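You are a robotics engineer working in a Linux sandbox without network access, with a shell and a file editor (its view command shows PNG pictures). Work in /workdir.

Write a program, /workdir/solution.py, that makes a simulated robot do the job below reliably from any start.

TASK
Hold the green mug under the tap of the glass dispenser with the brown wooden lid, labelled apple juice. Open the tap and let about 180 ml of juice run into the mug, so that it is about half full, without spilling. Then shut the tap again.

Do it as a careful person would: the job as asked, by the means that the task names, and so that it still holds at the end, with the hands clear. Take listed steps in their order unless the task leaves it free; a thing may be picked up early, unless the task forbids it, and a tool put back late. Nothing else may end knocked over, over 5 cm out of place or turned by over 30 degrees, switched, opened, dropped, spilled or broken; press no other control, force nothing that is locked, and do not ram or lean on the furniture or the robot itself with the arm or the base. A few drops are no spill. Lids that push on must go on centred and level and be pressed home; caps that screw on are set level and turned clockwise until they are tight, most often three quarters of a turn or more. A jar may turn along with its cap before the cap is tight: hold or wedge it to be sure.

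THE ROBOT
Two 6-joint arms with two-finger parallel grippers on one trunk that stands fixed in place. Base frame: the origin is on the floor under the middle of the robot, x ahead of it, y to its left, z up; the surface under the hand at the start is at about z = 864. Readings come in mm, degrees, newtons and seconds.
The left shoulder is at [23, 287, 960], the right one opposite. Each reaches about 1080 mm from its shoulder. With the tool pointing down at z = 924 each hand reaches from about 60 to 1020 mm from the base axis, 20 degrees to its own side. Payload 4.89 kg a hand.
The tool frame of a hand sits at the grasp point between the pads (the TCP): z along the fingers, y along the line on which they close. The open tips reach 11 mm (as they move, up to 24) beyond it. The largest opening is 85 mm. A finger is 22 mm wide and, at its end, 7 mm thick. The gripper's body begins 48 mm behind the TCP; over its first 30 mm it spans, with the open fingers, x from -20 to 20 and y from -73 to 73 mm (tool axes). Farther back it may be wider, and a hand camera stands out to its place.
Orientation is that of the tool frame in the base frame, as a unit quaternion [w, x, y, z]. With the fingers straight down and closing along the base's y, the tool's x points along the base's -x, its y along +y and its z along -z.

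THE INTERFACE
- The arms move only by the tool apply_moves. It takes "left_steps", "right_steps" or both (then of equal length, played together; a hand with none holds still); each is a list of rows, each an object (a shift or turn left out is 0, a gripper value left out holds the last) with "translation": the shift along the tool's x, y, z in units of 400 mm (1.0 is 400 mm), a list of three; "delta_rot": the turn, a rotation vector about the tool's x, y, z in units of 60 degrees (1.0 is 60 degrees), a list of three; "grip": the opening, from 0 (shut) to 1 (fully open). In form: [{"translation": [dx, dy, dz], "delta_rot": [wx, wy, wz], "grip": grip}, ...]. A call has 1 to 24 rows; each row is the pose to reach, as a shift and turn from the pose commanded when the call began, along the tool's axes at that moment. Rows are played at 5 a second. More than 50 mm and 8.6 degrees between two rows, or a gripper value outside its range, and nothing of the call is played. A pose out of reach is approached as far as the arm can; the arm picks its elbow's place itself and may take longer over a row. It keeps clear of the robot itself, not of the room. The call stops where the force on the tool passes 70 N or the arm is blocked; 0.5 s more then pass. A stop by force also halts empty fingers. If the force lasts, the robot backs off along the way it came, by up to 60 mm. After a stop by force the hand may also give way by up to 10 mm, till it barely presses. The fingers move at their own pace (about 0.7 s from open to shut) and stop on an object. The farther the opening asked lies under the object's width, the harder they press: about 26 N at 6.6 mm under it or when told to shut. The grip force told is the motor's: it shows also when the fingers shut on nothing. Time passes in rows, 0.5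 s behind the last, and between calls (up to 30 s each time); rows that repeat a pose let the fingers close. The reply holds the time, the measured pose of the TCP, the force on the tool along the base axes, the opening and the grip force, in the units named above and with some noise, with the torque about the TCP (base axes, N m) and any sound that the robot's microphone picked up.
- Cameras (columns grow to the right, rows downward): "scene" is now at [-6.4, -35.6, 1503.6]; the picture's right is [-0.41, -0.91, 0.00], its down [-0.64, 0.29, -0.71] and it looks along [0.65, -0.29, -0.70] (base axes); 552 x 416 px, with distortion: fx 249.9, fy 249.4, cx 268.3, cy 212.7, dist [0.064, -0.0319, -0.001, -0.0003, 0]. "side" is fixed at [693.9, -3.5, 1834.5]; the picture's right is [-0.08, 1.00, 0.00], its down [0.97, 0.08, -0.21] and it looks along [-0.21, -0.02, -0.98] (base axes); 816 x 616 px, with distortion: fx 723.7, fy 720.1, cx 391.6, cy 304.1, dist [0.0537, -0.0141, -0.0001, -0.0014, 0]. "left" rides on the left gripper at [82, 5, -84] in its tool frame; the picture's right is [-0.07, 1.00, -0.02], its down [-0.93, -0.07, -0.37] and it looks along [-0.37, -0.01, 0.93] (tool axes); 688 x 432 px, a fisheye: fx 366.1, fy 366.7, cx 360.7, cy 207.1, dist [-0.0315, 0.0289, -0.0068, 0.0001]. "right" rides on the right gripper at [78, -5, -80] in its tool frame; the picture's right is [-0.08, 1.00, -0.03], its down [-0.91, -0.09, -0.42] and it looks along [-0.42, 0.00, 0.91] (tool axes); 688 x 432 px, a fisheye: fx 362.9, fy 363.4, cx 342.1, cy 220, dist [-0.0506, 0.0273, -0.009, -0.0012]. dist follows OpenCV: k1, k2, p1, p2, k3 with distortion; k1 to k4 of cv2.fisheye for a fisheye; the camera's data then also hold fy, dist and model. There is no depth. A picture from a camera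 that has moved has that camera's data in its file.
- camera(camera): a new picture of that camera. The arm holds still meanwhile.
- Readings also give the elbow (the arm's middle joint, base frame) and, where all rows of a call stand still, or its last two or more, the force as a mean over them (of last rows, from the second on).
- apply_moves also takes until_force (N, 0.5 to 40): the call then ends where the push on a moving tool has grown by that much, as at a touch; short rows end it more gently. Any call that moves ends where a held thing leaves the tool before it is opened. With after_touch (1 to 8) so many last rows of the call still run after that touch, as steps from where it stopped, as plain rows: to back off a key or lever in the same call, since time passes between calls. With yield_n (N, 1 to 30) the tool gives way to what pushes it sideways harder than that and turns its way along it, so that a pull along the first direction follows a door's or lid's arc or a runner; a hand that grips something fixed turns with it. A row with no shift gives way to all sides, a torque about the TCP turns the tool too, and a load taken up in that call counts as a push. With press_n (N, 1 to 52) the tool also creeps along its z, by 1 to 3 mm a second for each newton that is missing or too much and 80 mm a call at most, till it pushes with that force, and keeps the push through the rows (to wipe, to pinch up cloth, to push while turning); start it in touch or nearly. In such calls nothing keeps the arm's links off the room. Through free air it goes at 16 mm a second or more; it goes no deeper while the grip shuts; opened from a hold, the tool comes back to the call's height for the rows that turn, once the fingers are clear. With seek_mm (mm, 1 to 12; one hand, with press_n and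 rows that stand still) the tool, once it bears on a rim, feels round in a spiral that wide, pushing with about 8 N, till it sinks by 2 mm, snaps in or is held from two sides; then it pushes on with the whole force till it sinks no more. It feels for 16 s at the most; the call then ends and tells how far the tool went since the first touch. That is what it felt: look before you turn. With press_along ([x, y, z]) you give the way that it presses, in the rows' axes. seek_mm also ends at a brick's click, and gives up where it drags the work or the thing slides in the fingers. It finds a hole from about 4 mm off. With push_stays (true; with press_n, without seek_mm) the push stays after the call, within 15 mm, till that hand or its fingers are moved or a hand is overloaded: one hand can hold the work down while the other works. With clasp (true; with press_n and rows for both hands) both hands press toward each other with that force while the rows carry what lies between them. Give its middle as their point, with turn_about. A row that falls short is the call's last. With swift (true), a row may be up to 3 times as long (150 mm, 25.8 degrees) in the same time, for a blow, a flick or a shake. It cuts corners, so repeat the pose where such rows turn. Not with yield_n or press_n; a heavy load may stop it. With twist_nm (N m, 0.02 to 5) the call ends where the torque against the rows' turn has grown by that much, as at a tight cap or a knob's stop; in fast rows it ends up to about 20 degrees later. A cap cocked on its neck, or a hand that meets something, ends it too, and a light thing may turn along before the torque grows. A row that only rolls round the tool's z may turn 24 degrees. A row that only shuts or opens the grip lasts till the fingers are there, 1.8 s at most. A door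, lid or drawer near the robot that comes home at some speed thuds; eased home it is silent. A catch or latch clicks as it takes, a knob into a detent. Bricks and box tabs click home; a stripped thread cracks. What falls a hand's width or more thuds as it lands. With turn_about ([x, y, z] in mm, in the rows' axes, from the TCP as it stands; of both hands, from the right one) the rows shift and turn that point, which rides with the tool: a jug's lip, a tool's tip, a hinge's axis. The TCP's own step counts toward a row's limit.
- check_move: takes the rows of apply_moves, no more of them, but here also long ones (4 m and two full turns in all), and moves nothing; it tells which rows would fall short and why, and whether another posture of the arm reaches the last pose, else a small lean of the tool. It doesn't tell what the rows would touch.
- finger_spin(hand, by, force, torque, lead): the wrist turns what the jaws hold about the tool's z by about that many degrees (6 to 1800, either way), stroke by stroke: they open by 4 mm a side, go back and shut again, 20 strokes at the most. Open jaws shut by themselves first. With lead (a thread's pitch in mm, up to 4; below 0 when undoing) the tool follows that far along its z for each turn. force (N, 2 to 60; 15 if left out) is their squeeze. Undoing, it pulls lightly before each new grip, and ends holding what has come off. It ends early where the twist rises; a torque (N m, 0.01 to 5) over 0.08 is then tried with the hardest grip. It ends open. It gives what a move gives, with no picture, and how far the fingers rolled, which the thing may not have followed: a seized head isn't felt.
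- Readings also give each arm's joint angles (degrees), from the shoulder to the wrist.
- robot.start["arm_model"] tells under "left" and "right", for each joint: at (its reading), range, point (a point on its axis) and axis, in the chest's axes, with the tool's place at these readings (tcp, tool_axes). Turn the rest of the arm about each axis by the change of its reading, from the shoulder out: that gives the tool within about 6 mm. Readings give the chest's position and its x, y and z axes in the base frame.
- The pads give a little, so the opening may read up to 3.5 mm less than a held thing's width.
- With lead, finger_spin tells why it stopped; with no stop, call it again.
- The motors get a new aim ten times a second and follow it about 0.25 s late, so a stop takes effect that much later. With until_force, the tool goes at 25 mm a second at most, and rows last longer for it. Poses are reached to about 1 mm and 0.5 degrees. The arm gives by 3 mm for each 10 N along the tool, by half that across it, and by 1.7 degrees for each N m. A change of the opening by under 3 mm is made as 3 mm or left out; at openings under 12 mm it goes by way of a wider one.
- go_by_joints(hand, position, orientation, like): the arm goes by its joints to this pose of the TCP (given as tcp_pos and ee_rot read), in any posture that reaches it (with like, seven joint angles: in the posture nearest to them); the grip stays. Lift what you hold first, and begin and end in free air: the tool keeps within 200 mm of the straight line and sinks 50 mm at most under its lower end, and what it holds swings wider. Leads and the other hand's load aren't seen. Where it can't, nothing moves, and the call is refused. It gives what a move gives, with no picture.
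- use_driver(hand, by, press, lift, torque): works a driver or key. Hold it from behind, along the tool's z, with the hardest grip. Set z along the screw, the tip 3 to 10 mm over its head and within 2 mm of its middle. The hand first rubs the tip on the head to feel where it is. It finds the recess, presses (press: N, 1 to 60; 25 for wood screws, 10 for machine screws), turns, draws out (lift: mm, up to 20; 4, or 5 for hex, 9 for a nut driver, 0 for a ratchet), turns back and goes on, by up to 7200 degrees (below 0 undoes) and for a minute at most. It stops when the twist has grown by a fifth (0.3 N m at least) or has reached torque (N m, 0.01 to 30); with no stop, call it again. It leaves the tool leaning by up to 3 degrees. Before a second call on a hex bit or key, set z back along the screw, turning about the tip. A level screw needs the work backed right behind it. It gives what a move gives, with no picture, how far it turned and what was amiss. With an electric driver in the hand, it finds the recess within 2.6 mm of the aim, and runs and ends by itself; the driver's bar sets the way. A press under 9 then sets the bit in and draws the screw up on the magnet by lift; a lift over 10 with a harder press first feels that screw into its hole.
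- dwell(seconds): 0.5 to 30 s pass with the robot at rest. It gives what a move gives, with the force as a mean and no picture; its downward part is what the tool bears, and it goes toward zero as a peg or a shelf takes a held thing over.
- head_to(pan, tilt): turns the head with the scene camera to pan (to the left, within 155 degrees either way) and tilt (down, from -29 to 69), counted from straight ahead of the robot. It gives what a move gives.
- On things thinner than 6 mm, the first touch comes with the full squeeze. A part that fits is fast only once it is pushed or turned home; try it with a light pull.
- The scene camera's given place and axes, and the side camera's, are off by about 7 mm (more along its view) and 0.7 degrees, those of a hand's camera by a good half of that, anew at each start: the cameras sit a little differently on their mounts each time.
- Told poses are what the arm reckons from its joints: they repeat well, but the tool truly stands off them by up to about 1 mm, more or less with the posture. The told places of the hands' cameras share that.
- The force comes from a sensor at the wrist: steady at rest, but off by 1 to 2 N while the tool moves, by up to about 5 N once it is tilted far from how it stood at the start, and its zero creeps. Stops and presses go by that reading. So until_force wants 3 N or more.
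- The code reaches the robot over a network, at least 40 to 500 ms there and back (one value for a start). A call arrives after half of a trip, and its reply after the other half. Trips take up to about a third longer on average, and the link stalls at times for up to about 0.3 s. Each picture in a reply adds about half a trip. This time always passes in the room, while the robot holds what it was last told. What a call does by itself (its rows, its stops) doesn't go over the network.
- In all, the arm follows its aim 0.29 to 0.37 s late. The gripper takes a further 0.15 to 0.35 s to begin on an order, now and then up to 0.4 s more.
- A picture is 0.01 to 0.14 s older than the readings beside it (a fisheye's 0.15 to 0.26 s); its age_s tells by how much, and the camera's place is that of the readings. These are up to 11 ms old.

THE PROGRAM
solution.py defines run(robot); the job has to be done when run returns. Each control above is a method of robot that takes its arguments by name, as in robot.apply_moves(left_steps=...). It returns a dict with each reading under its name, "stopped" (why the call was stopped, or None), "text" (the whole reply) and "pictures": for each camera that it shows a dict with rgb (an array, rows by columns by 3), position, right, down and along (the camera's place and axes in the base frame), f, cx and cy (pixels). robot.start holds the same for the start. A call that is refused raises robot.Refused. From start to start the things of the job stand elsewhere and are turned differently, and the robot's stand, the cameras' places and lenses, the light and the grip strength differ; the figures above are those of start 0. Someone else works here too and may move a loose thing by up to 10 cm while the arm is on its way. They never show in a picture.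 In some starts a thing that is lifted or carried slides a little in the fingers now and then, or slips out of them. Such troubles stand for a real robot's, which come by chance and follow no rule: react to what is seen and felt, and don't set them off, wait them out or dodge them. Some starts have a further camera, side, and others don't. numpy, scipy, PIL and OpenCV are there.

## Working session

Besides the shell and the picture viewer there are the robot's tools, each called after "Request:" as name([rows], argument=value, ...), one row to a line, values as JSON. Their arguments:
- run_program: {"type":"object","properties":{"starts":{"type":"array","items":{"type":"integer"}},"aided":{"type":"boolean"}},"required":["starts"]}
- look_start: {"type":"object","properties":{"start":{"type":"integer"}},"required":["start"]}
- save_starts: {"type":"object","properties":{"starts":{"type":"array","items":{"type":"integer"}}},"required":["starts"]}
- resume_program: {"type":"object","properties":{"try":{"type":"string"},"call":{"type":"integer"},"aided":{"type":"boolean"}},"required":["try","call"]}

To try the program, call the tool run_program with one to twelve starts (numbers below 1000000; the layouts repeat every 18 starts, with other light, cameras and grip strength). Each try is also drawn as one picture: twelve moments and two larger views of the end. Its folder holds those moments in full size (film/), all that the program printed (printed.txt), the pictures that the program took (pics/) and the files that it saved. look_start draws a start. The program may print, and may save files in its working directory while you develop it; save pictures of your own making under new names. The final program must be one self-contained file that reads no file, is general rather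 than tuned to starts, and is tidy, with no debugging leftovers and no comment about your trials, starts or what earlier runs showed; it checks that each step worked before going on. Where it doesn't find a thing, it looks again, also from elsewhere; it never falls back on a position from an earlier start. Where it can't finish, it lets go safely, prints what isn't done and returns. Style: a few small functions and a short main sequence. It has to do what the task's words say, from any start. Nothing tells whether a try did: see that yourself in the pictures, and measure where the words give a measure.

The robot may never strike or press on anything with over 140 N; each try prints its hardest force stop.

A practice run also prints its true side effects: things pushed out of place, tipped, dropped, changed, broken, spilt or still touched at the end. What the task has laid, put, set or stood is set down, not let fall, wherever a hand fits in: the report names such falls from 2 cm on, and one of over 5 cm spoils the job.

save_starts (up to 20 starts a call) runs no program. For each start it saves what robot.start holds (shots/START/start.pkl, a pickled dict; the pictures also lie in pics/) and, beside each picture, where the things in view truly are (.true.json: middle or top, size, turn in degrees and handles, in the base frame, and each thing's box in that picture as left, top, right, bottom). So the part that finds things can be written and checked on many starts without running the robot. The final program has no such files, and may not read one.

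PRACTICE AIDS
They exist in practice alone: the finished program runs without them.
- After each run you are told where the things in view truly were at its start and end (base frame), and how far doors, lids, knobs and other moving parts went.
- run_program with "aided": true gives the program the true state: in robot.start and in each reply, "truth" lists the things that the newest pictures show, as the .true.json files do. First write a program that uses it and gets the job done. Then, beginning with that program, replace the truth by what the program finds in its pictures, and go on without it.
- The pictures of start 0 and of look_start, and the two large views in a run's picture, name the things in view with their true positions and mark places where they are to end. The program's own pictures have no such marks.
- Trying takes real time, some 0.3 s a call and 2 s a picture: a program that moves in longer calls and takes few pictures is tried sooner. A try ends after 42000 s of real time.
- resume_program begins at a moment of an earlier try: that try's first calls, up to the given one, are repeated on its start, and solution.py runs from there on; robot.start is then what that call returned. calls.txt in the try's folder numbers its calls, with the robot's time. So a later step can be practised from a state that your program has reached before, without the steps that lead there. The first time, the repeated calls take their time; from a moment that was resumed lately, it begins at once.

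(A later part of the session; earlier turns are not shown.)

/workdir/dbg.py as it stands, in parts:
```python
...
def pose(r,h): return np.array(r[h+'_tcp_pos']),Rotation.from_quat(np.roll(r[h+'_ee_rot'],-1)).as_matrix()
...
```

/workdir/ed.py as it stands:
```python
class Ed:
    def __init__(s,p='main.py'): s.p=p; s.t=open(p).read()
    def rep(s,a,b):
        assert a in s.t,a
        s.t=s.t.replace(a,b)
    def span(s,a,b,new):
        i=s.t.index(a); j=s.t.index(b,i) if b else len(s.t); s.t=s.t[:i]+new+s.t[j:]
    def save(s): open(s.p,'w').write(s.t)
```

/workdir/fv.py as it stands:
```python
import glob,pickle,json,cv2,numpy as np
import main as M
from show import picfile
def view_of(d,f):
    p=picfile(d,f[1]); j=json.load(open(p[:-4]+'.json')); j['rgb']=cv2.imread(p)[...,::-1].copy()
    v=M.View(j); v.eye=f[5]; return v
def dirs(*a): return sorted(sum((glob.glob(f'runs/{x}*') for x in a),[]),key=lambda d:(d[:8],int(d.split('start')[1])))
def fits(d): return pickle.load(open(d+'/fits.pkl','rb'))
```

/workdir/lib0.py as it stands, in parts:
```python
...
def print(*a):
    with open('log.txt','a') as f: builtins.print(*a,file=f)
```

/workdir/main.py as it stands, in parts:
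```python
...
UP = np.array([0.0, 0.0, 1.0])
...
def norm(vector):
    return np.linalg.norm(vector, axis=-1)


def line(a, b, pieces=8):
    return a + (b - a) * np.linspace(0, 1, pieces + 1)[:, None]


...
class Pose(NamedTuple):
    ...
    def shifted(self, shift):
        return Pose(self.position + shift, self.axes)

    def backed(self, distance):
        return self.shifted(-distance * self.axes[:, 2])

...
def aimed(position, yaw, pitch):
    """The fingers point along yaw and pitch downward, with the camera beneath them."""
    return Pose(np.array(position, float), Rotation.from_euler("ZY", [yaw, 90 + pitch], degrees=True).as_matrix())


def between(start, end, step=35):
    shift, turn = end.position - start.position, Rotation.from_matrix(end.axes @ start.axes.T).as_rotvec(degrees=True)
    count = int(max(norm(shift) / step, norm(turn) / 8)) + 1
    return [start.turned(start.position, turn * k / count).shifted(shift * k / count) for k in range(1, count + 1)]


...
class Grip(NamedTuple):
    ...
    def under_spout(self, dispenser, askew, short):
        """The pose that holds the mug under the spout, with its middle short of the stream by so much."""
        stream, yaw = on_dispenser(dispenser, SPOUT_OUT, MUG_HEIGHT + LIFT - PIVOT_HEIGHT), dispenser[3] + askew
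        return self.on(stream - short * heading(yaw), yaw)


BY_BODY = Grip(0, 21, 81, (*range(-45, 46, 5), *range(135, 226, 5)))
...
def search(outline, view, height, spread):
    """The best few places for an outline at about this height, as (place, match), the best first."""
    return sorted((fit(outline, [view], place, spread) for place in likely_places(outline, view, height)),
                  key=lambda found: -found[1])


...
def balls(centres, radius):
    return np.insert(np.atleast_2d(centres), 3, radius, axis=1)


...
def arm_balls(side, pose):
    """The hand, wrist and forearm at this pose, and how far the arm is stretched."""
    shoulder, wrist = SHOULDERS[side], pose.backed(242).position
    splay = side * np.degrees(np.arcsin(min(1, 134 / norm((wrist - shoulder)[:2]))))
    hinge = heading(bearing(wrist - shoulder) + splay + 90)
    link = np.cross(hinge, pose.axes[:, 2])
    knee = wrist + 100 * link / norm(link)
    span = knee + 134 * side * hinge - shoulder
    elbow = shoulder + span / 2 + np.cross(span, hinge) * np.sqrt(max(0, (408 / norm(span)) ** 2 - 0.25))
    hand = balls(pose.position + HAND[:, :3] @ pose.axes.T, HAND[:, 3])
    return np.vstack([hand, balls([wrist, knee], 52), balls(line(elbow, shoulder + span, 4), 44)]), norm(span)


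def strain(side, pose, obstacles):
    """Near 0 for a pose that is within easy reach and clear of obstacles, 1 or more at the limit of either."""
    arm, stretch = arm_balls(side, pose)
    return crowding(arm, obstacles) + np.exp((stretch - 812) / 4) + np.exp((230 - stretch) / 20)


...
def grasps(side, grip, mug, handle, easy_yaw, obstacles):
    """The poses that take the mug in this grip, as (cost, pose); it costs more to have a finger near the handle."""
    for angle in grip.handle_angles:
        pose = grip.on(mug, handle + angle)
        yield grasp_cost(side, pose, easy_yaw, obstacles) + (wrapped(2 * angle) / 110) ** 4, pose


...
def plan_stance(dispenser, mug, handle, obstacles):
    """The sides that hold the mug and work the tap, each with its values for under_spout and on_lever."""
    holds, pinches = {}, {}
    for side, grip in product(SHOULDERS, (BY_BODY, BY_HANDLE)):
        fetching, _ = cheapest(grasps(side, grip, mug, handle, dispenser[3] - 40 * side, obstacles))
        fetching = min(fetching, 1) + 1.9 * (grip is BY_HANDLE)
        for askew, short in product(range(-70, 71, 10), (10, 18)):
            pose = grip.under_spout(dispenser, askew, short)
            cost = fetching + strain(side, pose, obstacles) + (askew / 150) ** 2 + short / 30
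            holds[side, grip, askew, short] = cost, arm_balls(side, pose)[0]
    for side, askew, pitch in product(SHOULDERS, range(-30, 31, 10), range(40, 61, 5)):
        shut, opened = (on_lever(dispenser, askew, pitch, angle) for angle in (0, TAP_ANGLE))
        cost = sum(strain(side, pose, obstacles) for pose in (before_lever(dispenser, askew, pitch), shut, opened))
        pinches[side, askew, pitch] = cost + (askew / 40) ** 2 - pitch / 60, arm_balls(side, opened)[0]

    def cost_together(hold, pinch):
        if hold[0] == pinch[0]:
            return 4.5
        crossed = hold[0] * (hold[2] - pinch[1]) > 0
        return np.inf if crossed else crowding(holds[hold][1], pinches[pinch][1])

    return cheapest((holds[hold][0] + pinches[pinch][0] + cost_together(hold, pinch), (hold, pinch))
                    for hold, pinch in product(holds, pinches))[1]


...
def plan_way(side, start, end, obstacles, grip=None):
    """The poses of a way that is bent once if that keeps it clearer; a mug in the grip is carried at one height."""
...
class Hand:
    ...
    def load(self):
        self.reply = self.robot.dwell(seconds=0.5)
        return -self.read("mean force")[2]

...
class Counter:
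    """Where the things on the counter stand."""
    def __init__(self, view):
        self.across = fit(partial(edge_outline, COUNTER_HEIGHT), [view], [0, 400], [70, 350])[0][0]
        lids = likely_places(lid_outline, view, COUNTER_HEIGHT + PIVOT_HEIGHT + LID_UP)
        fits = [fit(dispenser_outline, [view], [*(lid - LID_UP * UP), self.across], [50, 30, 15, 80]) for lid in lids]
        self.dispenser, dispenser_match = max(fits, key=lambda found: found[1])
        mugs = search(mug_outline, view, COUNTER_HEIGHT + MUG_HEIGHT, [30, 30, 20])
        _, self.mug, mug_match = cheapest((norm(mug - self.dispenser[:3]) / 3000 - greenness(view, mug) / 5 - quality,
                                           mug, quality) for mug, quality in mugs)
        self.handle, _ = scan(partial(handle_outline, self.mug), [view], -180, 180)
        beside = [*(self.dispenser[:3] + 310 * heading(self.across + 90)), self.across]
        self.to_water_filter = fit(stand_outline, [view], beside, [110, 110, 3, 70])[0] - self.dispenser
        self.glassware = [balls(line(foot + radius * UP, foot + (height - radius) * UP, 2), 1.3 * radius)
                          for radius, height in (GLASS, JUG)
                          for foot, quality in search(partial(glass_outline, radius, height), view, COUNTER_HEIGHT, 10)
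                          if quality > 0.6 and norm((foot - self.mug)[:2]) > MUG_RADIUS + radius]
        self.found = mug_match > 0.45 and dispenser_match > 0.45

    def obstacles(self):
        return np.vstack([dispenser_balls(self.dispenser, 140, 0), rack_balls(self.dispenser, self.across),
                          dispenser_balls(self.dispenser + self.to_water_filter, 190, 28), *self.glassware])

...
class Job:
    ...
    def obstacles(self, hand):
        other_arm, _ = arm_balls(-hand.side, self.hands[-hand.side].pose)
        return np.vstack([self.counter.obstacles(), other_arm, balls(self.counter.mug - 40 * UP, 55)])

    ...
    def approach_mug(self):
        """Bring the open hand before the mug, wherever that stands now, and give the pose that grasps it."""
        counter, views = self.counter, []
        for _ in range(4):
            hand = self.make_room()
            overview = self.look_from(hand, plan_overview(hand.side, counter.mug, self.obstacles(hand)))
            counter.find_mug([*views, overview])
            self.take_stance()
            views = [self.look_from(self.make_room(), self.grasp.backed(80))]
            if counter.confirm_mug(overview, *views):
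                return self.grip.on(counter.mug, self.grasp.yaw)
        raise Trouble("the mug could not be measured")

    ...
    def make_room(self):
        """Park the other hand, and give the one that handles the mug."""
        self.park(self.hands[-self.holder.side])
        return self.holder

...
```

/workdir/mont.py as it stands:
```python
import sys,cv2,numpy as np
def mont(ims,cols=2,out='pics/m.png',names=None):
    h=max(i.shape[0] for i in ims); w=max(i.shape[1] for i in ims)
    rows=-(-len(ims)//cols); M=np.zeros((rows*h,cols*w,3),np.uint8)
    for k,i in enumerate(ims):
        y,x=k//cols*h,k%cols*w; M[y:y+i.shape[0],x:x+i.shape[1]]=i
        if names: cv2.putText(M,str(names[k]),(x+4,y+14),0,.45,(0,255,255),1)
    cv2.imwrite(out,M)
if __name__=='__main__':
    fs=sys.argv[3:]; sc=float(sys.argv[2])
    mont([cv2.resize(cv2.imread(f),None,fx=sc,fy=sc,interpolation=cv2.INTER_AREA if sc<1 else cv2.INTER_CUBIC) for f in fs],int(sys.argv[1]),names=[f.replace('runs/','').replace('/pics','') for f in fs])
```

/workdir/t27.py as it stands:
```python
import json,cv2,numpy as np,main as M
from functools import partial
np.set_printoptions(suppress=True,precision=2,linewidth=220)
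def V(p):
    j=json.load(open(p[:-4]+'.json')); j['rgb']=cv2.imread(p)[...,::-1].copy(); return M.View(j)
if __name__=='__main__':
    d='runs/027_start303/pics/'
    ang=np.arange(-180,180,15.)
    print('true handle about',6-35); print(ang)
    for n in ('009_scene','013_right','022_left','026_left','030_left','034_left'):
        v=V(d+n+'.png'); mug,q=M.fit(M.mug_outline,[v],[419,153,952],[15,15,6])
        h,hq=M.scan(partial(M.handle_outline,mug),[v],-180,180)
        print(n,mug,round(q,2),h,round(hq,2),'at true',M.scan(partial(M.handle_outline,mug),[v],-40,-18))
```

View /workdir/pics/m.png

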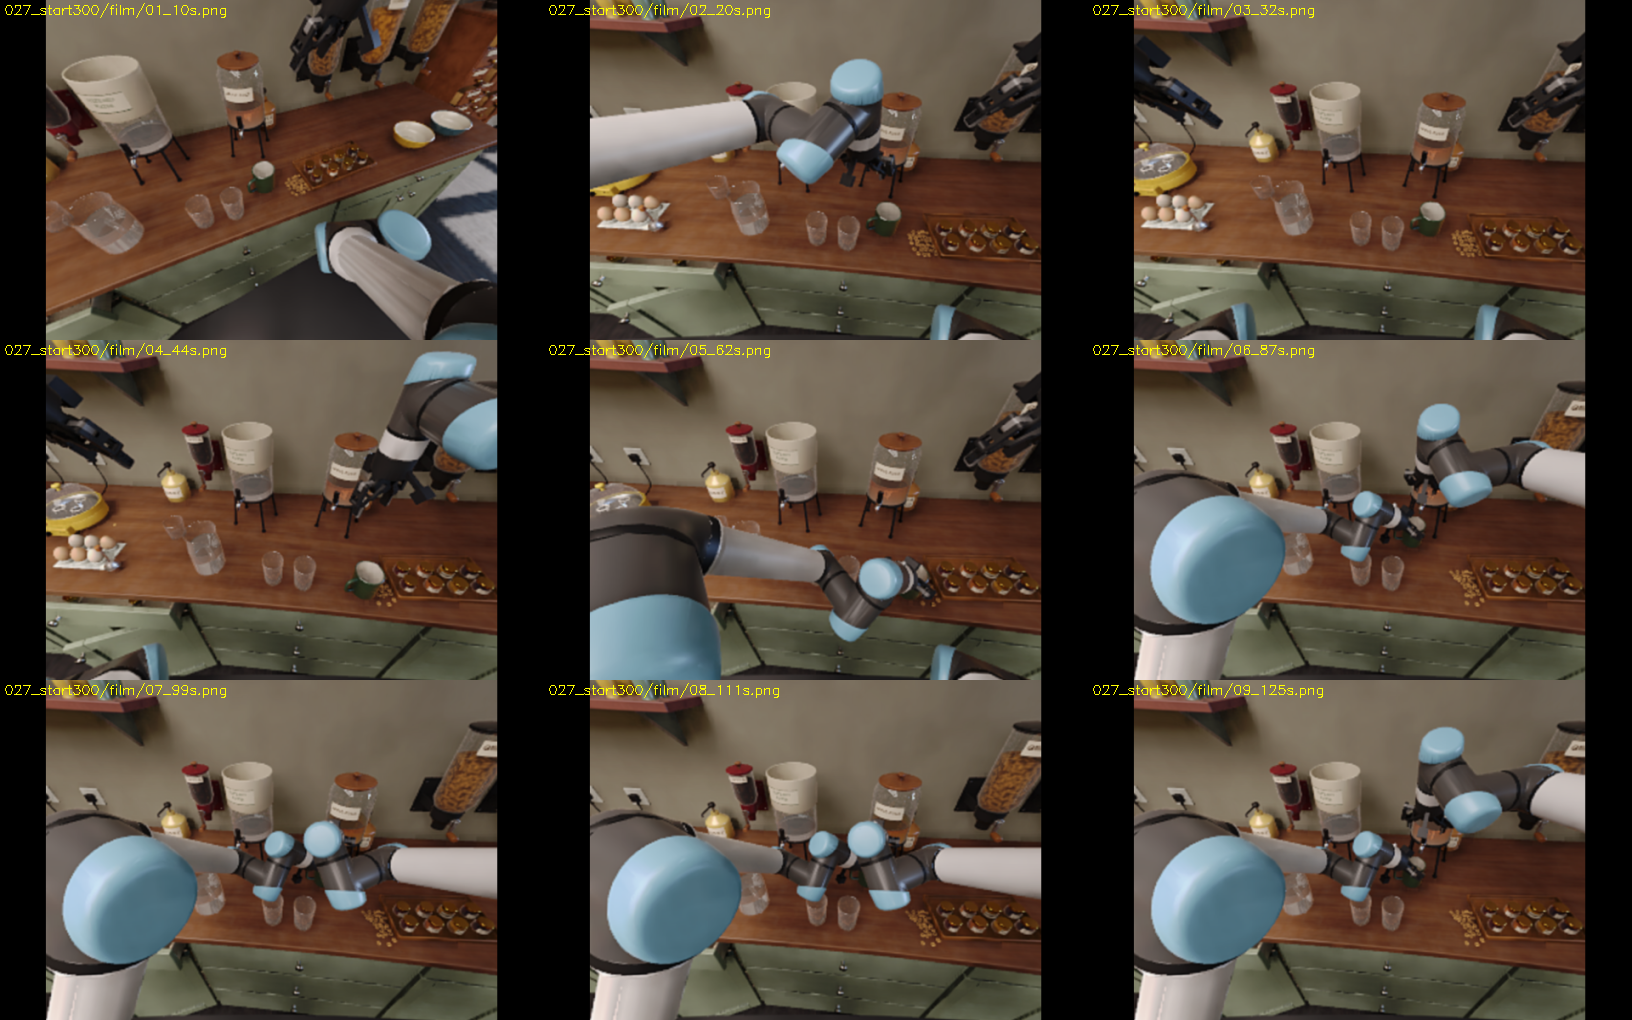

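```bash
cd /workdir && cat > t29.py <<'EOF'
from t27 import *
import glob
d='runs/027_start300/pics/'
print([p.split('/')[-1] for p in sorted(glob.glob(d+'*.png'))])
sc=sorted(glob.glob(d+'*scene.png'))
v=V(sc[1]); c=M.Counter(v); print(c.glassware)
for r,h in (M.GLASS,M.JUG): print([(f.round(),round(q,2)) for f,q in M.search(partial(M.glass_outline,r,h),v,M.COUNTER_HEIGHT,10)])
from mont import mont
F=sorted(glob.glob('runs/027_start300/film/*.png'))[2:]
mont([cv2.resize(cv2.imread(f)[170:310,150:380],None,fx=1.6,fy=1.6,interpolation=cv2.INTER_CUBIC) for f in F],4,names=[f[-11:] for f in F])
for p in sorted(glob.glob(d+'*left.json')): j=json.load(open(p)); print(p[-13:],j['position'],j['along'])
EOF
python3 t29.py
```

```text
['000_left.png', '000_right.png', '000_scene.png', '000_side.png', '004_left.png', '007_right.png', '010_scene.png', '014_left.png', '018_left.png', '023_right.png', '027_right.png', '031_right.png', '036_left.png', '049_right.png', '082_right.png', '094_scene.png']
[array([[385.59, -82.95, 903.59,  39.  ],
       [385.59, -82.95, 923.59,  39.  ],
       [385.59, -82.95, 943.59,  39.  ]]), array([[402.81,  15.19, 903.86,  39.  ],
       [402.81,  15.19, 923.86,  39.  ],
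       [402.81,  15.19, 943.86,  39.  ]]), array([[856.12, 508.97, 901.41,  39.  ],
       [856.12, 508.97, 921.41,  39.  ],
       [856.12, 508.97, 941.41,  39.  ]]), array([[456.1 , 239.27, 919.91,  59.8 ],
       [456.1 , 239.27, 959.41,  59.8 ],
       [456.1 , 239.27, 998.91,  59.8 ]])]
[(array([386., -83., 874.]), np.float64(0.91)), (array([403.,  15., 874.]), np.float64(0.89)), (array([856., 509., 871.]), np.float64(0.7)), (array([ 443., -224.,  874.]), np.float64(0.64))]
[(array([456., 239., 874.]), np.float64(0.81)), (array([1241.,  440.,  859.]), np.float64(0.53)), (array([1162.,  257.,  861.]), np.float64(0.48)), (array([895., 523., 868.]), np.float64(0.42))]
000_left.json [306.2, 37.1, 1355.2] [0.3873, -0.0152, -0.9219]
004_left.json [278.7, 357.9, 1353.7] [0.7235, -0.2758, -0.6328]
014_left.json [335.8, -61.1, 1187.3] [0.6374, -0.381, -0.6697]
018_left.json [450.3, -122.8, 1177.9] [0.6316, -0.3859, -0.6724]
036_left.json [260.1, -141.9, 988.5] [0.5932, -0.7206, -0.3591]
```

View /workdir/pics/m.png

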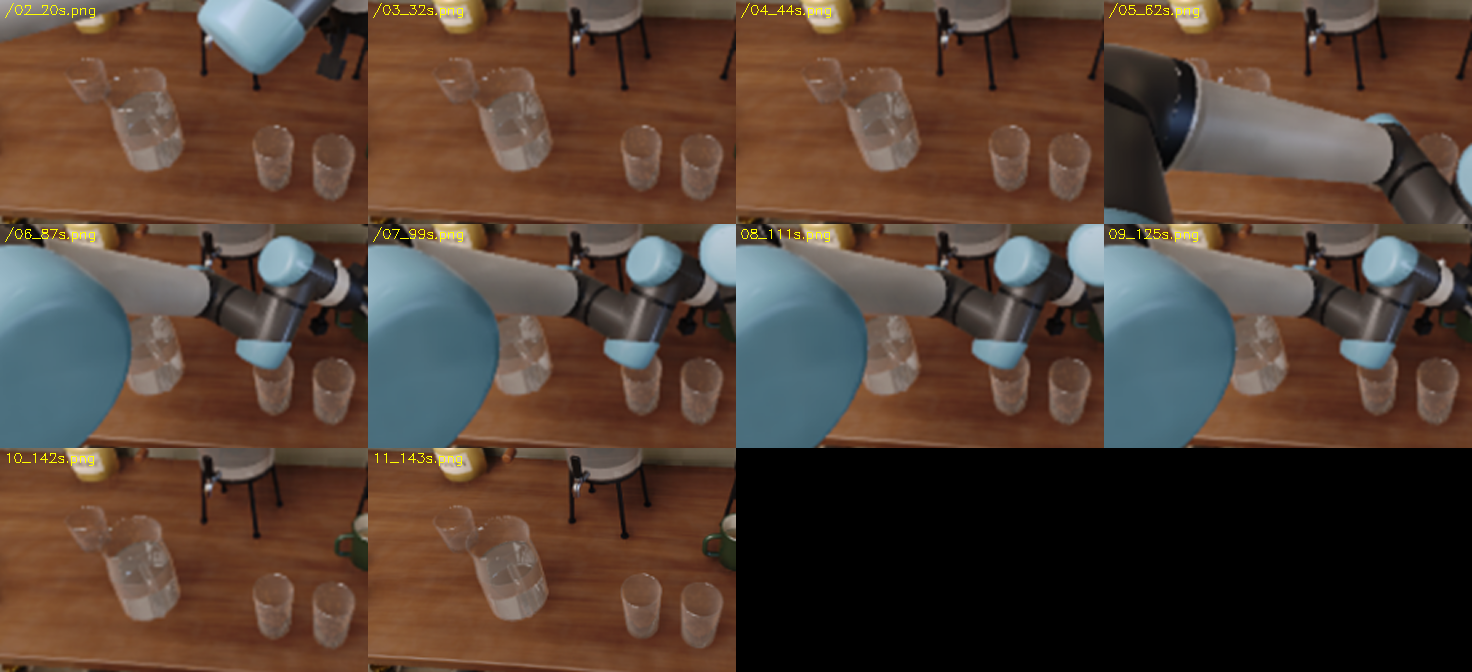

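```bash
cd /workdir && cat > t30.py <<'EOF'
from t27 import *
from scipy.spatial.distance import cdist
v=V('runs/027_start300/pics/010_scene.png'); c=M.Counter(v); c.dispenser=np.array([675,-253,1050,-30.])
c.mug=np.array([360,-270,956.]); c.handle=110
print(M.plan_stance(c.dispenser,c.mug,c.handle,c.obstacles()))
for askew in (-30,-40):
    p=M.BY_BODY.under_spout(c.dispenser,askew,18).shifted(-15*M.UP); print(p.position,p.yaw)
    park=M.aimed([380,320,1320],-20,62)
    way=M.between(p,p.backed(80),15)+M.plan_way(1,p.backed(80),park,c.obstacles())
    jug=c.glassware[-1]
    for q in way[:14]:
        a,_=M.arm_balls(1,q); g=cdist(a[:,:3],jug[:,:3])-a[:,3:]-jug[:,3]; i=g.min(1).argmin()
        print(q.position.round(),round(q.yaw),i,a[i].round(),g.min().round())
EOF
python3 t30.py; python3 - <<'EOF'
import pickle,glob
s=pickle.load(open(sorted(glob.glob('/workdir/shots/*/start.pkl'))[0],'rb'))
import json; print(json.dumps(s['arm_model']['left'])[:1500])
EOF
```

```text
((1, Grip(out=0, depth=21, width=81, handle_angles=(-45, -40, -35, -30, -25, -20, -15, -10, -5, 0, 5, 10, 15, 20, 25, 30, 35, 40, 45, 135, 140, 145, 150, 155, 160, 165, 170, 175, 180, 185, 190, 195, 200, 205, 210, 215, 220, 225)), -30, 18), (-1, 10, 60))
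[ 561.21 -176.91  935.  ] -59.99999999999999
[ 556. -169.  944.] -60 17 [ 484.  134. 1044.   44.] 14.0
[ 552. -160.  954.] -60 17 [ 478.  143. 1054.   44.] 9.0
[ 547. -152.  963.] -60 17 [ 472.  151. 1063.   44.] 6.0
[ 542. -144.  972.] -60 17 [ 465.  160. 1072.   44.] 5.0
[ 537. -135.  981.] -60 17 [ 459.  168. 1082.   44.] 6.0
[ 532. -127.  991.] -60 17 [ 453.  177. 1091.   44.] 8.0
[ 525. -108. 1012.] -58 17 [ 440.  191. 1117.   44.] 24.0
[ 517.  -90. 1034.] -57 17 [ 427.  205. 1142.   44.] 46.0
[ 510.  -71. 1056.] -55 17 [ 414.  219. 1167.   44.] 71.0
[ 502.  -52. 1078.] -53 17 [ 401.  233. 1193.   44.] 98.0
[ 494.  -33. 1100.] -51 17 [ 388.  247. 1218.   44.] 126.0
[ 487.  -15. 1122.] -50 9 [ 402.   80. 1136.   24.] 133.0
[ 479.    4. 1144.] -48 9 [ 392.   95. 1160.   24.] 142.0
[ 471.   23. 1166.] -46 9 [ 381.  111. 1184.   24.] 154.0
[ 564.05 -175.59  935.  ] -70.0
[ 561. -167.  944.] -70 17 [ 504.  152. 1050.   44.] 8.0
[ 557. -158.  954.] -70 17 [ 499.  161. 1059.   44.] 4.0
[ 554. -149.  963.] -70 17 [ 494.  170. 1069.   44.] 1.0
[ 551. -140.  972.] -70 17 [ 488.  179. 1078.   44.] 1.0
[ 548. -131.  981.] -70 17 [ 483.  189. 1088.   44.] 2.0
[ 544. -122.  991.] -70 17 [ 478.  198. 1098.   44.] 6.0
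[ 536. -103. 1012.] -68 17 [ 463.  211. 1122.   44.] 23.0
[ 528.  -85. 1034.] -66 17 [ 448.  225. 1147.   44.] 45.0
[ 520.  -66. 1056.] -64 17 [ 433.  238. 1172.   44.] 71.0
[ 511.  -48. 1078.] -61 17 [ 418.  251. 1197.   44.] 98.0
[ 503.  -29. 1100.] -59 9 [ 435.   78. 1112.   24.] 114.0
[ 495.  -11. 1122.] -57 9 [ 423.   93. 1136.   24.] 119.0
[ 487.    8. 1144.] -55 9 [ 410.  108. 1160.   24.] 129.0
[ 479.   26. 1166.] -52 9 [ 398.  123. 1184.   24.] 142.0
{"at": [15.49, -6.44, 0.0, 82.18, 75.74, 90.0, 15.5], "range": [[-170.0, 170.0], [-95.0, 112.0], [0.0, 0.0], [2.0, 164.0], [-66.0, 273.0], [-170.0, 170.0], [-175.0, 175.0]], "point": [[60.0, 420.0, 0.0], [23.1, 287.0, 0.0], [23.1, 287.0, 0.0], [12.2, 426.0, 422.3], [378.3, 324.5, 518.8], [344.4, 202.1, 518.8], [440.8, 175.4, 418.8]], "axis": [[0.0, 0.0, -1.0], [0.2671, 0.9637, 0.0], [0.0, 0.0, 0.0], [0.2671, 0.9637, 0.0], [-0.2671, -0.9637, 0.0], [0.9637, -0.2671, 0.0], [0.0, 0.0, 1.0]], "slides": [false, false, false, false, false, false, false], "tcp": [440.8, 175.4, 276.8], "tool_axes": [[-1.0, -0.0002, 0.0], [-0.0002, 1.0, 0.0], [0.0, 0.0, -1.0]]}
```

```bash
cd /workdir && cat t6.py; python3 t6.py > before.txt 2>&1; cp main.py main_v4.py; python3 - <<'EOF'
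from ed import Ed
e = Ed()
e.rep('''    return np.vstack([hand, balls([wrist, knee], 52), balls(line(elbow, shoulder + span, 4), 44)]), norm(span)
''', '''    forearm = balls(line(elbow, shoulder + span, 4)[:-1], 44)
    return np.vstack([hand, balls([wrist, knee, shoulder + span], 52), forearm]), norm(span)
''')
e.rep("foot + (height - radius) * UP, 2), 1.3 * radius)", "foot + (height - 0.7 * radius) * UP, 2), 1.3 * radius)")
e.rep('''            cost = fetching + strain(side, pose, obstacles) + (askew / 150) ** 2 + short / 30
''', '''            tightness = max(strain(side, pose.backed(distance), obstacles) for distance in (0, 40, 80))
            cost = fetching + tightness + (askew / 150) ** 2 + short / 30
''')
e.rep('''        for _ in range(4):
            hand = self.make_room()
''', '''        for higher in (0, 25, 50, 10):
            hand = self.make_room()
''')
e.rep("self.grasp.backed(80))]", "self.grasp.backed(80).shifted(higher * UP))]")
e.save()
EOF
python3 t6.py > after.txt 2>&1; paste -d'\n' before.txt after.txt | cut -c1-170
```

```text
from fv import *
from main import *
import sys
L=pickle.load(open('layouts.pkl','rb'))
C=pickle.load(open('counters.pkl','rb'))
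gap=lambda a,b:round((cdist(a[:,:3],b[:,:3])-a[:,3:]-b[:,3]).min())
def tell(s,mug,handle):
  l=L[s]; c=C[s]; c.dispenser=D=l['disp']; ob=c.obstacles()
  print(s,np.round(mug[:2]),round(handle),end=' ')
  for i in range(5):
    t=time.time()
    h,p=plan_stance(D,mug,handle,ob); goal=h[1].under_spout(D,*h[2:])
    side,grip,g,end=plan_carry(h[0],h[1],goal,mug,handle,ob); t=time.time()-t
    A,sa=arm_balls(side,end); G,sg=arm_balls(side,g)
    w=plan_way(side,g.shifted(15*UP),end,ob,grip)
    print('      '*(i>0),(h[0],h[1].out,*h[2:]),p,f"{side} {grip.out} yaw {g.yaw:.0f}>{end.yaw:.0f} str {sg:.0f}>{sa:.0f} gap {gap(G,ob)}>{min(gap(arm_balls(side,q)[0],ob) for q in w)}>{gap(A,ob)} t {t:.1f}")
    if end is goal: break
    mug=grip.mug(end)-15*UP; handle+=end.yaw-g.yaw
if __name__=='__main__':
  for s,l in L.items(): tell(s,l['mug'],l['handle'])
  for m,h in (([995,39,944],-154),([962,36,944],-166),([903,76,944],-155),([877,12,944],-164),([962,36,944],-196),([921,-19,944],90),([921,-19,944],30),([921,-19,944],-40)): tell(16,np.array(m,float),h)
0 [615. -43.] -120  (-1, 0, 40, 18) (1, 0, 60) -1 0 yaw 45>5 str 415>527 gap 32>29>29 t 0.2
0 [615. -43.] -120  (-1, 0, 50, 18) (1, 10, 60) -1 0 yaw 50>15 str 418>515 gap 34>22>22 t 0.2
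1 [532. -28.] -23  (-1, 0, 40, 18) (1, 0, 60) -1 0 yaw 2>34 str 398>401 gap 78>29>29 t 0.2
1 [532. -28.] -23  (-1, 0, 40, 18) (1, 0, 60) -1 0 yaw 2>34 str 398>401 gap 78>29>29 t 0.2
2 [464. -84.] -56  (-1, 0, 40, 18) (1, 0, 60) -1 0 yaw 94>42 str 352>350 gap 65>29>29 t 0.2
2 [464. -84.] -56  (-1, 0, 40, 18) (1, 0, 60) -1 0 yaw 94>42 str 352>350 gap 65>29>29 t 0.2
3 [673.  68.] -170  (-1, 0, 50, 10) (1, 10, 60) -1 0 yaw 40>0 str 528>781 gap 17>4>20 t 0.2
3 [673.  68.] -170  (-1, 0, 50, 10) (1, 10, 60) -1 0 yaw 40>0 str 528>781 gap 17>4>20 t 0.2
4 [ 605. -254.] -22  (-1, 0, 60, 18) (1, 10, 50) -1 0 yaw -12>23 str 338>541 gap 58>16>16 t 0.2
4 [ 605. -254.] -22  (-1, 0, 60, 18) (1, 10, 50) -1 0 yaw -12>23 str 338>541 gap 58>16>16 t 0.2
5 [372. -12.] -17  (-1, 0, 50, 18) (1, 10, 55) -1 0 yaw 3>8 str 329>440 gap 32>20>22 t 0.2
5 [372. -12.] -17  (-1, 0, 50, 18) (1, 10, 55) -1 0 yaw 3>8 str 329>440 gap 32>20>22 t 0.2
6 [796. 172.] 62  (1, 0, -40, 18) (-1, 0, 60) 1 0 yaw 42>-5 str 613>675 gap 31>29>29 t 0.2
6 [796. 172.] 62  (1, 0, -40, 18) (-1, 0, 60) 1 0 yaw 42>-5 str 613>675 gap 31>29>29 t 0.2
7 [401. -72.] -147  (-1, 0, 70, 18) (1, 30, 50) -1 0 yaw -2>27 str 296>480 gap 28>6>6 t 0.2
7 [401. -72.] -147  (-1, 0, 70, 18) (1, 30, 50) -1 0 yaw -2>27 str 296>480 gap 28>6>6 t 0.2
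8 [384. -85.] 112  (-1, 0, 40, 18) (1, 0, 60) -1 0 yaw 102>26 str 316>399 gap 81>29>29 t 0.2
8 [384. -85.] 112  (-1, 0, 40, 18) (1, 0, 60) -1 0 yaw 102>26 str 316>399 gap 81>29>29 t 0.2
9 [436. -17.] -16  (-1, 0, 40, 18) (1, 0, 60) -1 0 yaw -6>-1 str 373>523 gap 77>29>29 t 0.2
9 [436. -17.] -16  (-1, 0, 40, 18) (1, 0, 60) -1 0 yaw -6>-1 str 373>523 gap 77>29>29 t 0.2
10 [439. 140.] 28  (1, 0, -40, 18) (-1, 0, 60) 1 0 yaw 33>27 str 345>497 gap 129>29>29 t 0.2
10 [439. 140.] 28  (1, 0, -40, 18) (-1, 0, 60) 1 0 yaw 33>27 str 345>497 gap 129>29>29 t 0.2
11 [873. 111.] 96  (1, 0, -40, 18) (-1, 0, 60) 1 0 yaw -69>-58 str 667>775 gap 48>29>29 t 0.2
11 [873. 111.] 96  (1, 0, -40, 18) (-1, 0, 60) 1 0 yaw -69>-58 str 667>775 gap 48>29>29 t 0.2
12 [ 445. -219.] 110  (-1, 0, 40, 18) (1, 0, 60) -1 0 yaw 90>10 str 316>293 gap 74>29>29 t 0.2
12 [ 445. -219.] 110  (-1, 0, 40, 18) (1, 0, 60) -1 0 yaw 90>10 str 316>293 gap 74>29>29 t 0.2
13 [459.  81.] 95  (-1, 0, 40, 18) (1, 0, 60) -1 0 yaw 70>40 str 387>433 gap 50>29>29 t 0.2
13 [459.  81.] 95  (-1, 0, 40, 18) (1, 0, 60) -1 0 yaw 70>40 str 387>433 gap 50>29>29 t 0.2
14 [444.  33.] -87  (-1, 0, 30, 18) (1, -10, 60) -1 0 yaw 83>77 str 362>440 gap 89>33>33 t 0.2
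14 [444.  33.] -87  (-1, 0, 30, 18) (1, -10, 60) -1 0 yaw 83>77 str 362>440 gap 89>33>33 t 0.2
15 [419. 154.] -29  (1, 0, -40, 18) (-1, 0, 60) 1 0 yaw 16>22 str 272>373 gap 91>29>29 t 0.2
15 [419. 154.] -29  (1, 0, -40, 18) (-1, 0, 60) 1 0 yaw 16>22 str 272>373 gap 91>29>29 t 0.2
16 [921. -19.] -176  (-1, 74, 60, 10) (1, 0, 55) -1 0 yaw 9>80 str 705>801 gap 27>37>40 t 0.6
16 [921. -19.] -176  (-1, 74, 60, 10) (1, 0, 55) -1 0 yaw 9>80 str 705>801 gap 27>37>40 t 0.6
       (-1, 74, 60, 10) (1, 0, 55) -1 74 yaw 75>55 str 742>800 gap 27>23>43 t 0.1
       (-1, 74, 60, 10) (1, 0, 55) -1 74 yaw 75>55 str 742>800 gap 27>23>43 t 0.2
17 [361. -59.] 82  (-1, 0, 40, 18) (1, 0, 60) -1 0 yaw 102>25 str 297>411 gap 130>22>22 t 0.2
17 [361. -59.] 82  (-1, 0, 40, 18) (1, 0, 60) -1 0 yaw 102>25 str 297>411 gap 130>22>22 t 0.2
16 [995.  39.] -154  (-1, 74, 60, 10) (1, 0, 55) -1 74 yaw 26>55 str 713>800 gap 32>6>43 t 0.1
16 [995.  39.] -154  (-1, 74, 60, 10) (1, 0, 55) -1 74 yaw 26>55 str 713>800 gap 32>6>43 t 0.2
16 [962.  36.] -166  (-1, 74, 60, 10) (1, 0, 55) -1 0 yaw 19>80 str 761>801 gap 24>32>40 t 0.6
16 [962.  36.] -166  (-1, 74, 60, 10) (1, 0, 55) -1 0 yaw 19>80 str 761>801 gap 24>32>40 t 0.6
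       (-1, 74, 60, 10) (1, 0, 55) -1 74 yaw 75>55 str 742>800 gap 27>23>43 t 0.1
       (-1, 74, 60, 10) (1, 0, 55) -1 74 yaw 75>55 str 742>800 gap 27>23>43 t 0.2
16 [903.  76.] -155  (-1, 74, 60, 10) (1, 0, 55) -1 0 yaw 50>80 str 732>801 gap 13>24>40 t 0.6
16 [903.  76.] -155  (-1, 74, 60, 10) (1, 0, 55) -1 0 yaw 50>80 str 732>801 gap 13>24>40 t 0.6
       (-1, 74, 60, 10) (1, 0, 55) -1 0 yaw 55>75 str 758>790 gap 30>36>38 t 0.5
       (-1, 74, 60, 10) (1, 0, 55) -1 0 yaw 55>75 str 758>790 gap 30>36>38 t 0.5
       (-1, 74, 60, 10) (1, 0, 55) -1 74 yaw 75>55 str 742>800 gap 27>23>43 t 0.1
       (-1, 74, 60, 10) (1, 0, 55) -1 74 yaw 75>55 str 742>800 gap 27>23>43 t 0.2
16 [877.  12.] -164  (-1, 74, 60, 10) (1, 0, 55) -1 0 yaw 61>80 str 694>801 gap 0>14>40 t 0.6
16 [877.  12.] -164  (-1, 74, 60, 10) (1, 0, 55) -1 0 yaw 61>80 str 694>801 gap 0>14>40 t 0.7
       (-1, 74, 60, 10) (1, 0, 55) -1 0 yaw 40>80 str 748>801 gap 5>21>40 t 0.6
       (-1, 74, 60, 10) (1, 0, 55) -1 0 yaw 40>80 str 748>801 gap 5>21>40 t 0.7
       (-1, 74, 60, 10) (1, 0, 55) -1 74 yaw 75>55 str 742>800 gap 27>23>43 t 0.1
       (-1, 74, 60, 10) (1, 0, 55) -1 74 yaw 75>55 str 742>800 gap 27>23>43 t 0.2
16 [962.  36.] -196  (-1, 74, 60, 10) (1, 0, 55) 1 0 yaw -31>40 str 728>780 gap 12>18>19 t 0.6
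16 [962.  36.] -196  (-1, 74, 60, 10) (1, 0, 55) 1 0 yaw -31>40 str 728>780 gap 12>18>19 t 0.6
       (-1, 74, 60, 10) (1, 0, 55) -1 74 yaw 55>55 str 799>800 gap 33>43>43 t 0.1
       (-1, 74, 60, 10) (1, 0, 55) -1 74 yaw 55>55 str 799>800 gap 33>43>43 t 0.2
16 [921. -19.] 90  (-1, 74, 60, 10) (1, 0, 55) -1 0 yaw 55>80 str 715>801 gap 51>39>40 t 0.6
16 [921. -19.] 90  (-1, 74, 60, 10) (1, 0, 55) -1 0 yaw 55>80 str 715>801 gap 51>39>40 t 0.7
       (-1, 74, 60, 10) (1, 0, 55) 1 0 yaw -70>50 str 723>804 gap 20>5>16 t 0.6
       (-1, 74, 60, 10) (1, 0, 55) 1 0 yaw -70>50 str 723>804 gap 20>5>16 t 0.7
       (-1, 74, 60, 10) (1, 0, 55) -1 74 yaw 55>55 str 799>800 gap 33>43>43 t 0.1
       (-1, 74, 60, 10) (1, 0, 55) -1 74 yaw 55>55 str 799>800 gap 33>43>43 t 0.2
16 [921. -19.] 30  (-1, 74, 60, 10) (1, 0, 55) 1 0 yaw 30>-65 str 790>714 gap 32>16>35 t 0.6
16 [921. -19.] 30  (-1, 74, 60, 10) (1, 0, 55) 1 0 yaw 35>-60 str 802>705 gap 30>16>28 t 0.7
       (-1, 74, 60, 10) (1, 0, 55) -1 0 yaw 80>40 str 799>749 gap 34>6>6 t 0.6
       (-1, 74, 60, 10) (1, 0, 55) -1 0 yaw 80>40 str 799>749 gap 34>6>6 t 0.7
       (-1, 74, 60, 10) (1, 0, 55) -1 74 yaw 75>55 str 742>800 gap 27>23>43 t 0.1
       (-1, 74, 60, 10) (1, 0, 55) -1 74 yaw 75>55 str 742>800 gap 27>23>43 t 0.2
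16 [921. -19.] -40  (-1, 74, 60, 10) (1, 0, 55) 1 0 yaw 5>-60 str 742>705 gap 19>6>28 t 0.6
16 [921. -19.] -40  (-1, 74, 60, 10) (1, 0, 55) 1 0 yaw 5>-60 str 742>705 gap 16>6>28 t 0.7
       (-1, 74, 60, 10) (1, 0, 55) -1 74 yaw 75>55 str 742>800 gap 27>23>43 t 0.1
       (-1, 74, 60, 10) (1, 0, 55) -1 74 yaw 75>55 str 742>800 gap 27>23>43 t 0.2
```

```bash
cd /workdir && python3 t30.py | head -1 | sed 's/handle_angles=([^)]*)//'; cat > t31.py <<'EOF'
from t27 import *
v=V('runs/027_start303/pics/009_scene.png'); c=M.Counter(v); print(c.dispenser,[g[0] for g in c.glassware]); c.dispenser=np.array([650,304,1046,62.])
c.mug=np.array([416,152,952.]); c.handle=-29
h,p=M.plan_stance(c.dispenser,c.mug,c.handle,c.obstacles()); print(h[0],h[2:],p)
goal=h[1].under_spout(c.dispenser,*h[2:])
for cost,g in sorted(M.grasps(1,M.BY_BODY,c.mug,c.handle,goal.yaw,c.obstacles()),key=lambda t:t[0])[:12]: print(round(cost,2),round(g.yaw),[round(M.arm_balls(1,g.backed(d))[1]) for d in (0,80)])
EOF
python3 t31.py
```

```text
((-1, Grip(out=0, depth=21, width=81, ), 40, 18), (1, 0, 60))
[ 647.94  302.33 1038.69   62.36] [array([391.07, 358.08, 903.68,  39.  ])]
1 (-40, 18) (-1, 0, 60)
1.04 16 [272, 285]
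1.07 116 [555, 629]
1.07 111 [548, 621]
1.15 106 [539, 612]
1.3 121 [561, 636]
1.57 11 [259, 266]
2.87 126 [566, 641]
2.9 6 [246, 248]
5.77 1 [234, 231]
11.43 -4 [223, 215]
11.72 131 [570, 646]
12.19 -69 [217, 238]
```

```bash
cd /workdir && cat main.py dev.py > solution.py; awk 'length > 120 {print FILENAME": "FNR}' main.py
```

```text
(no output)
```

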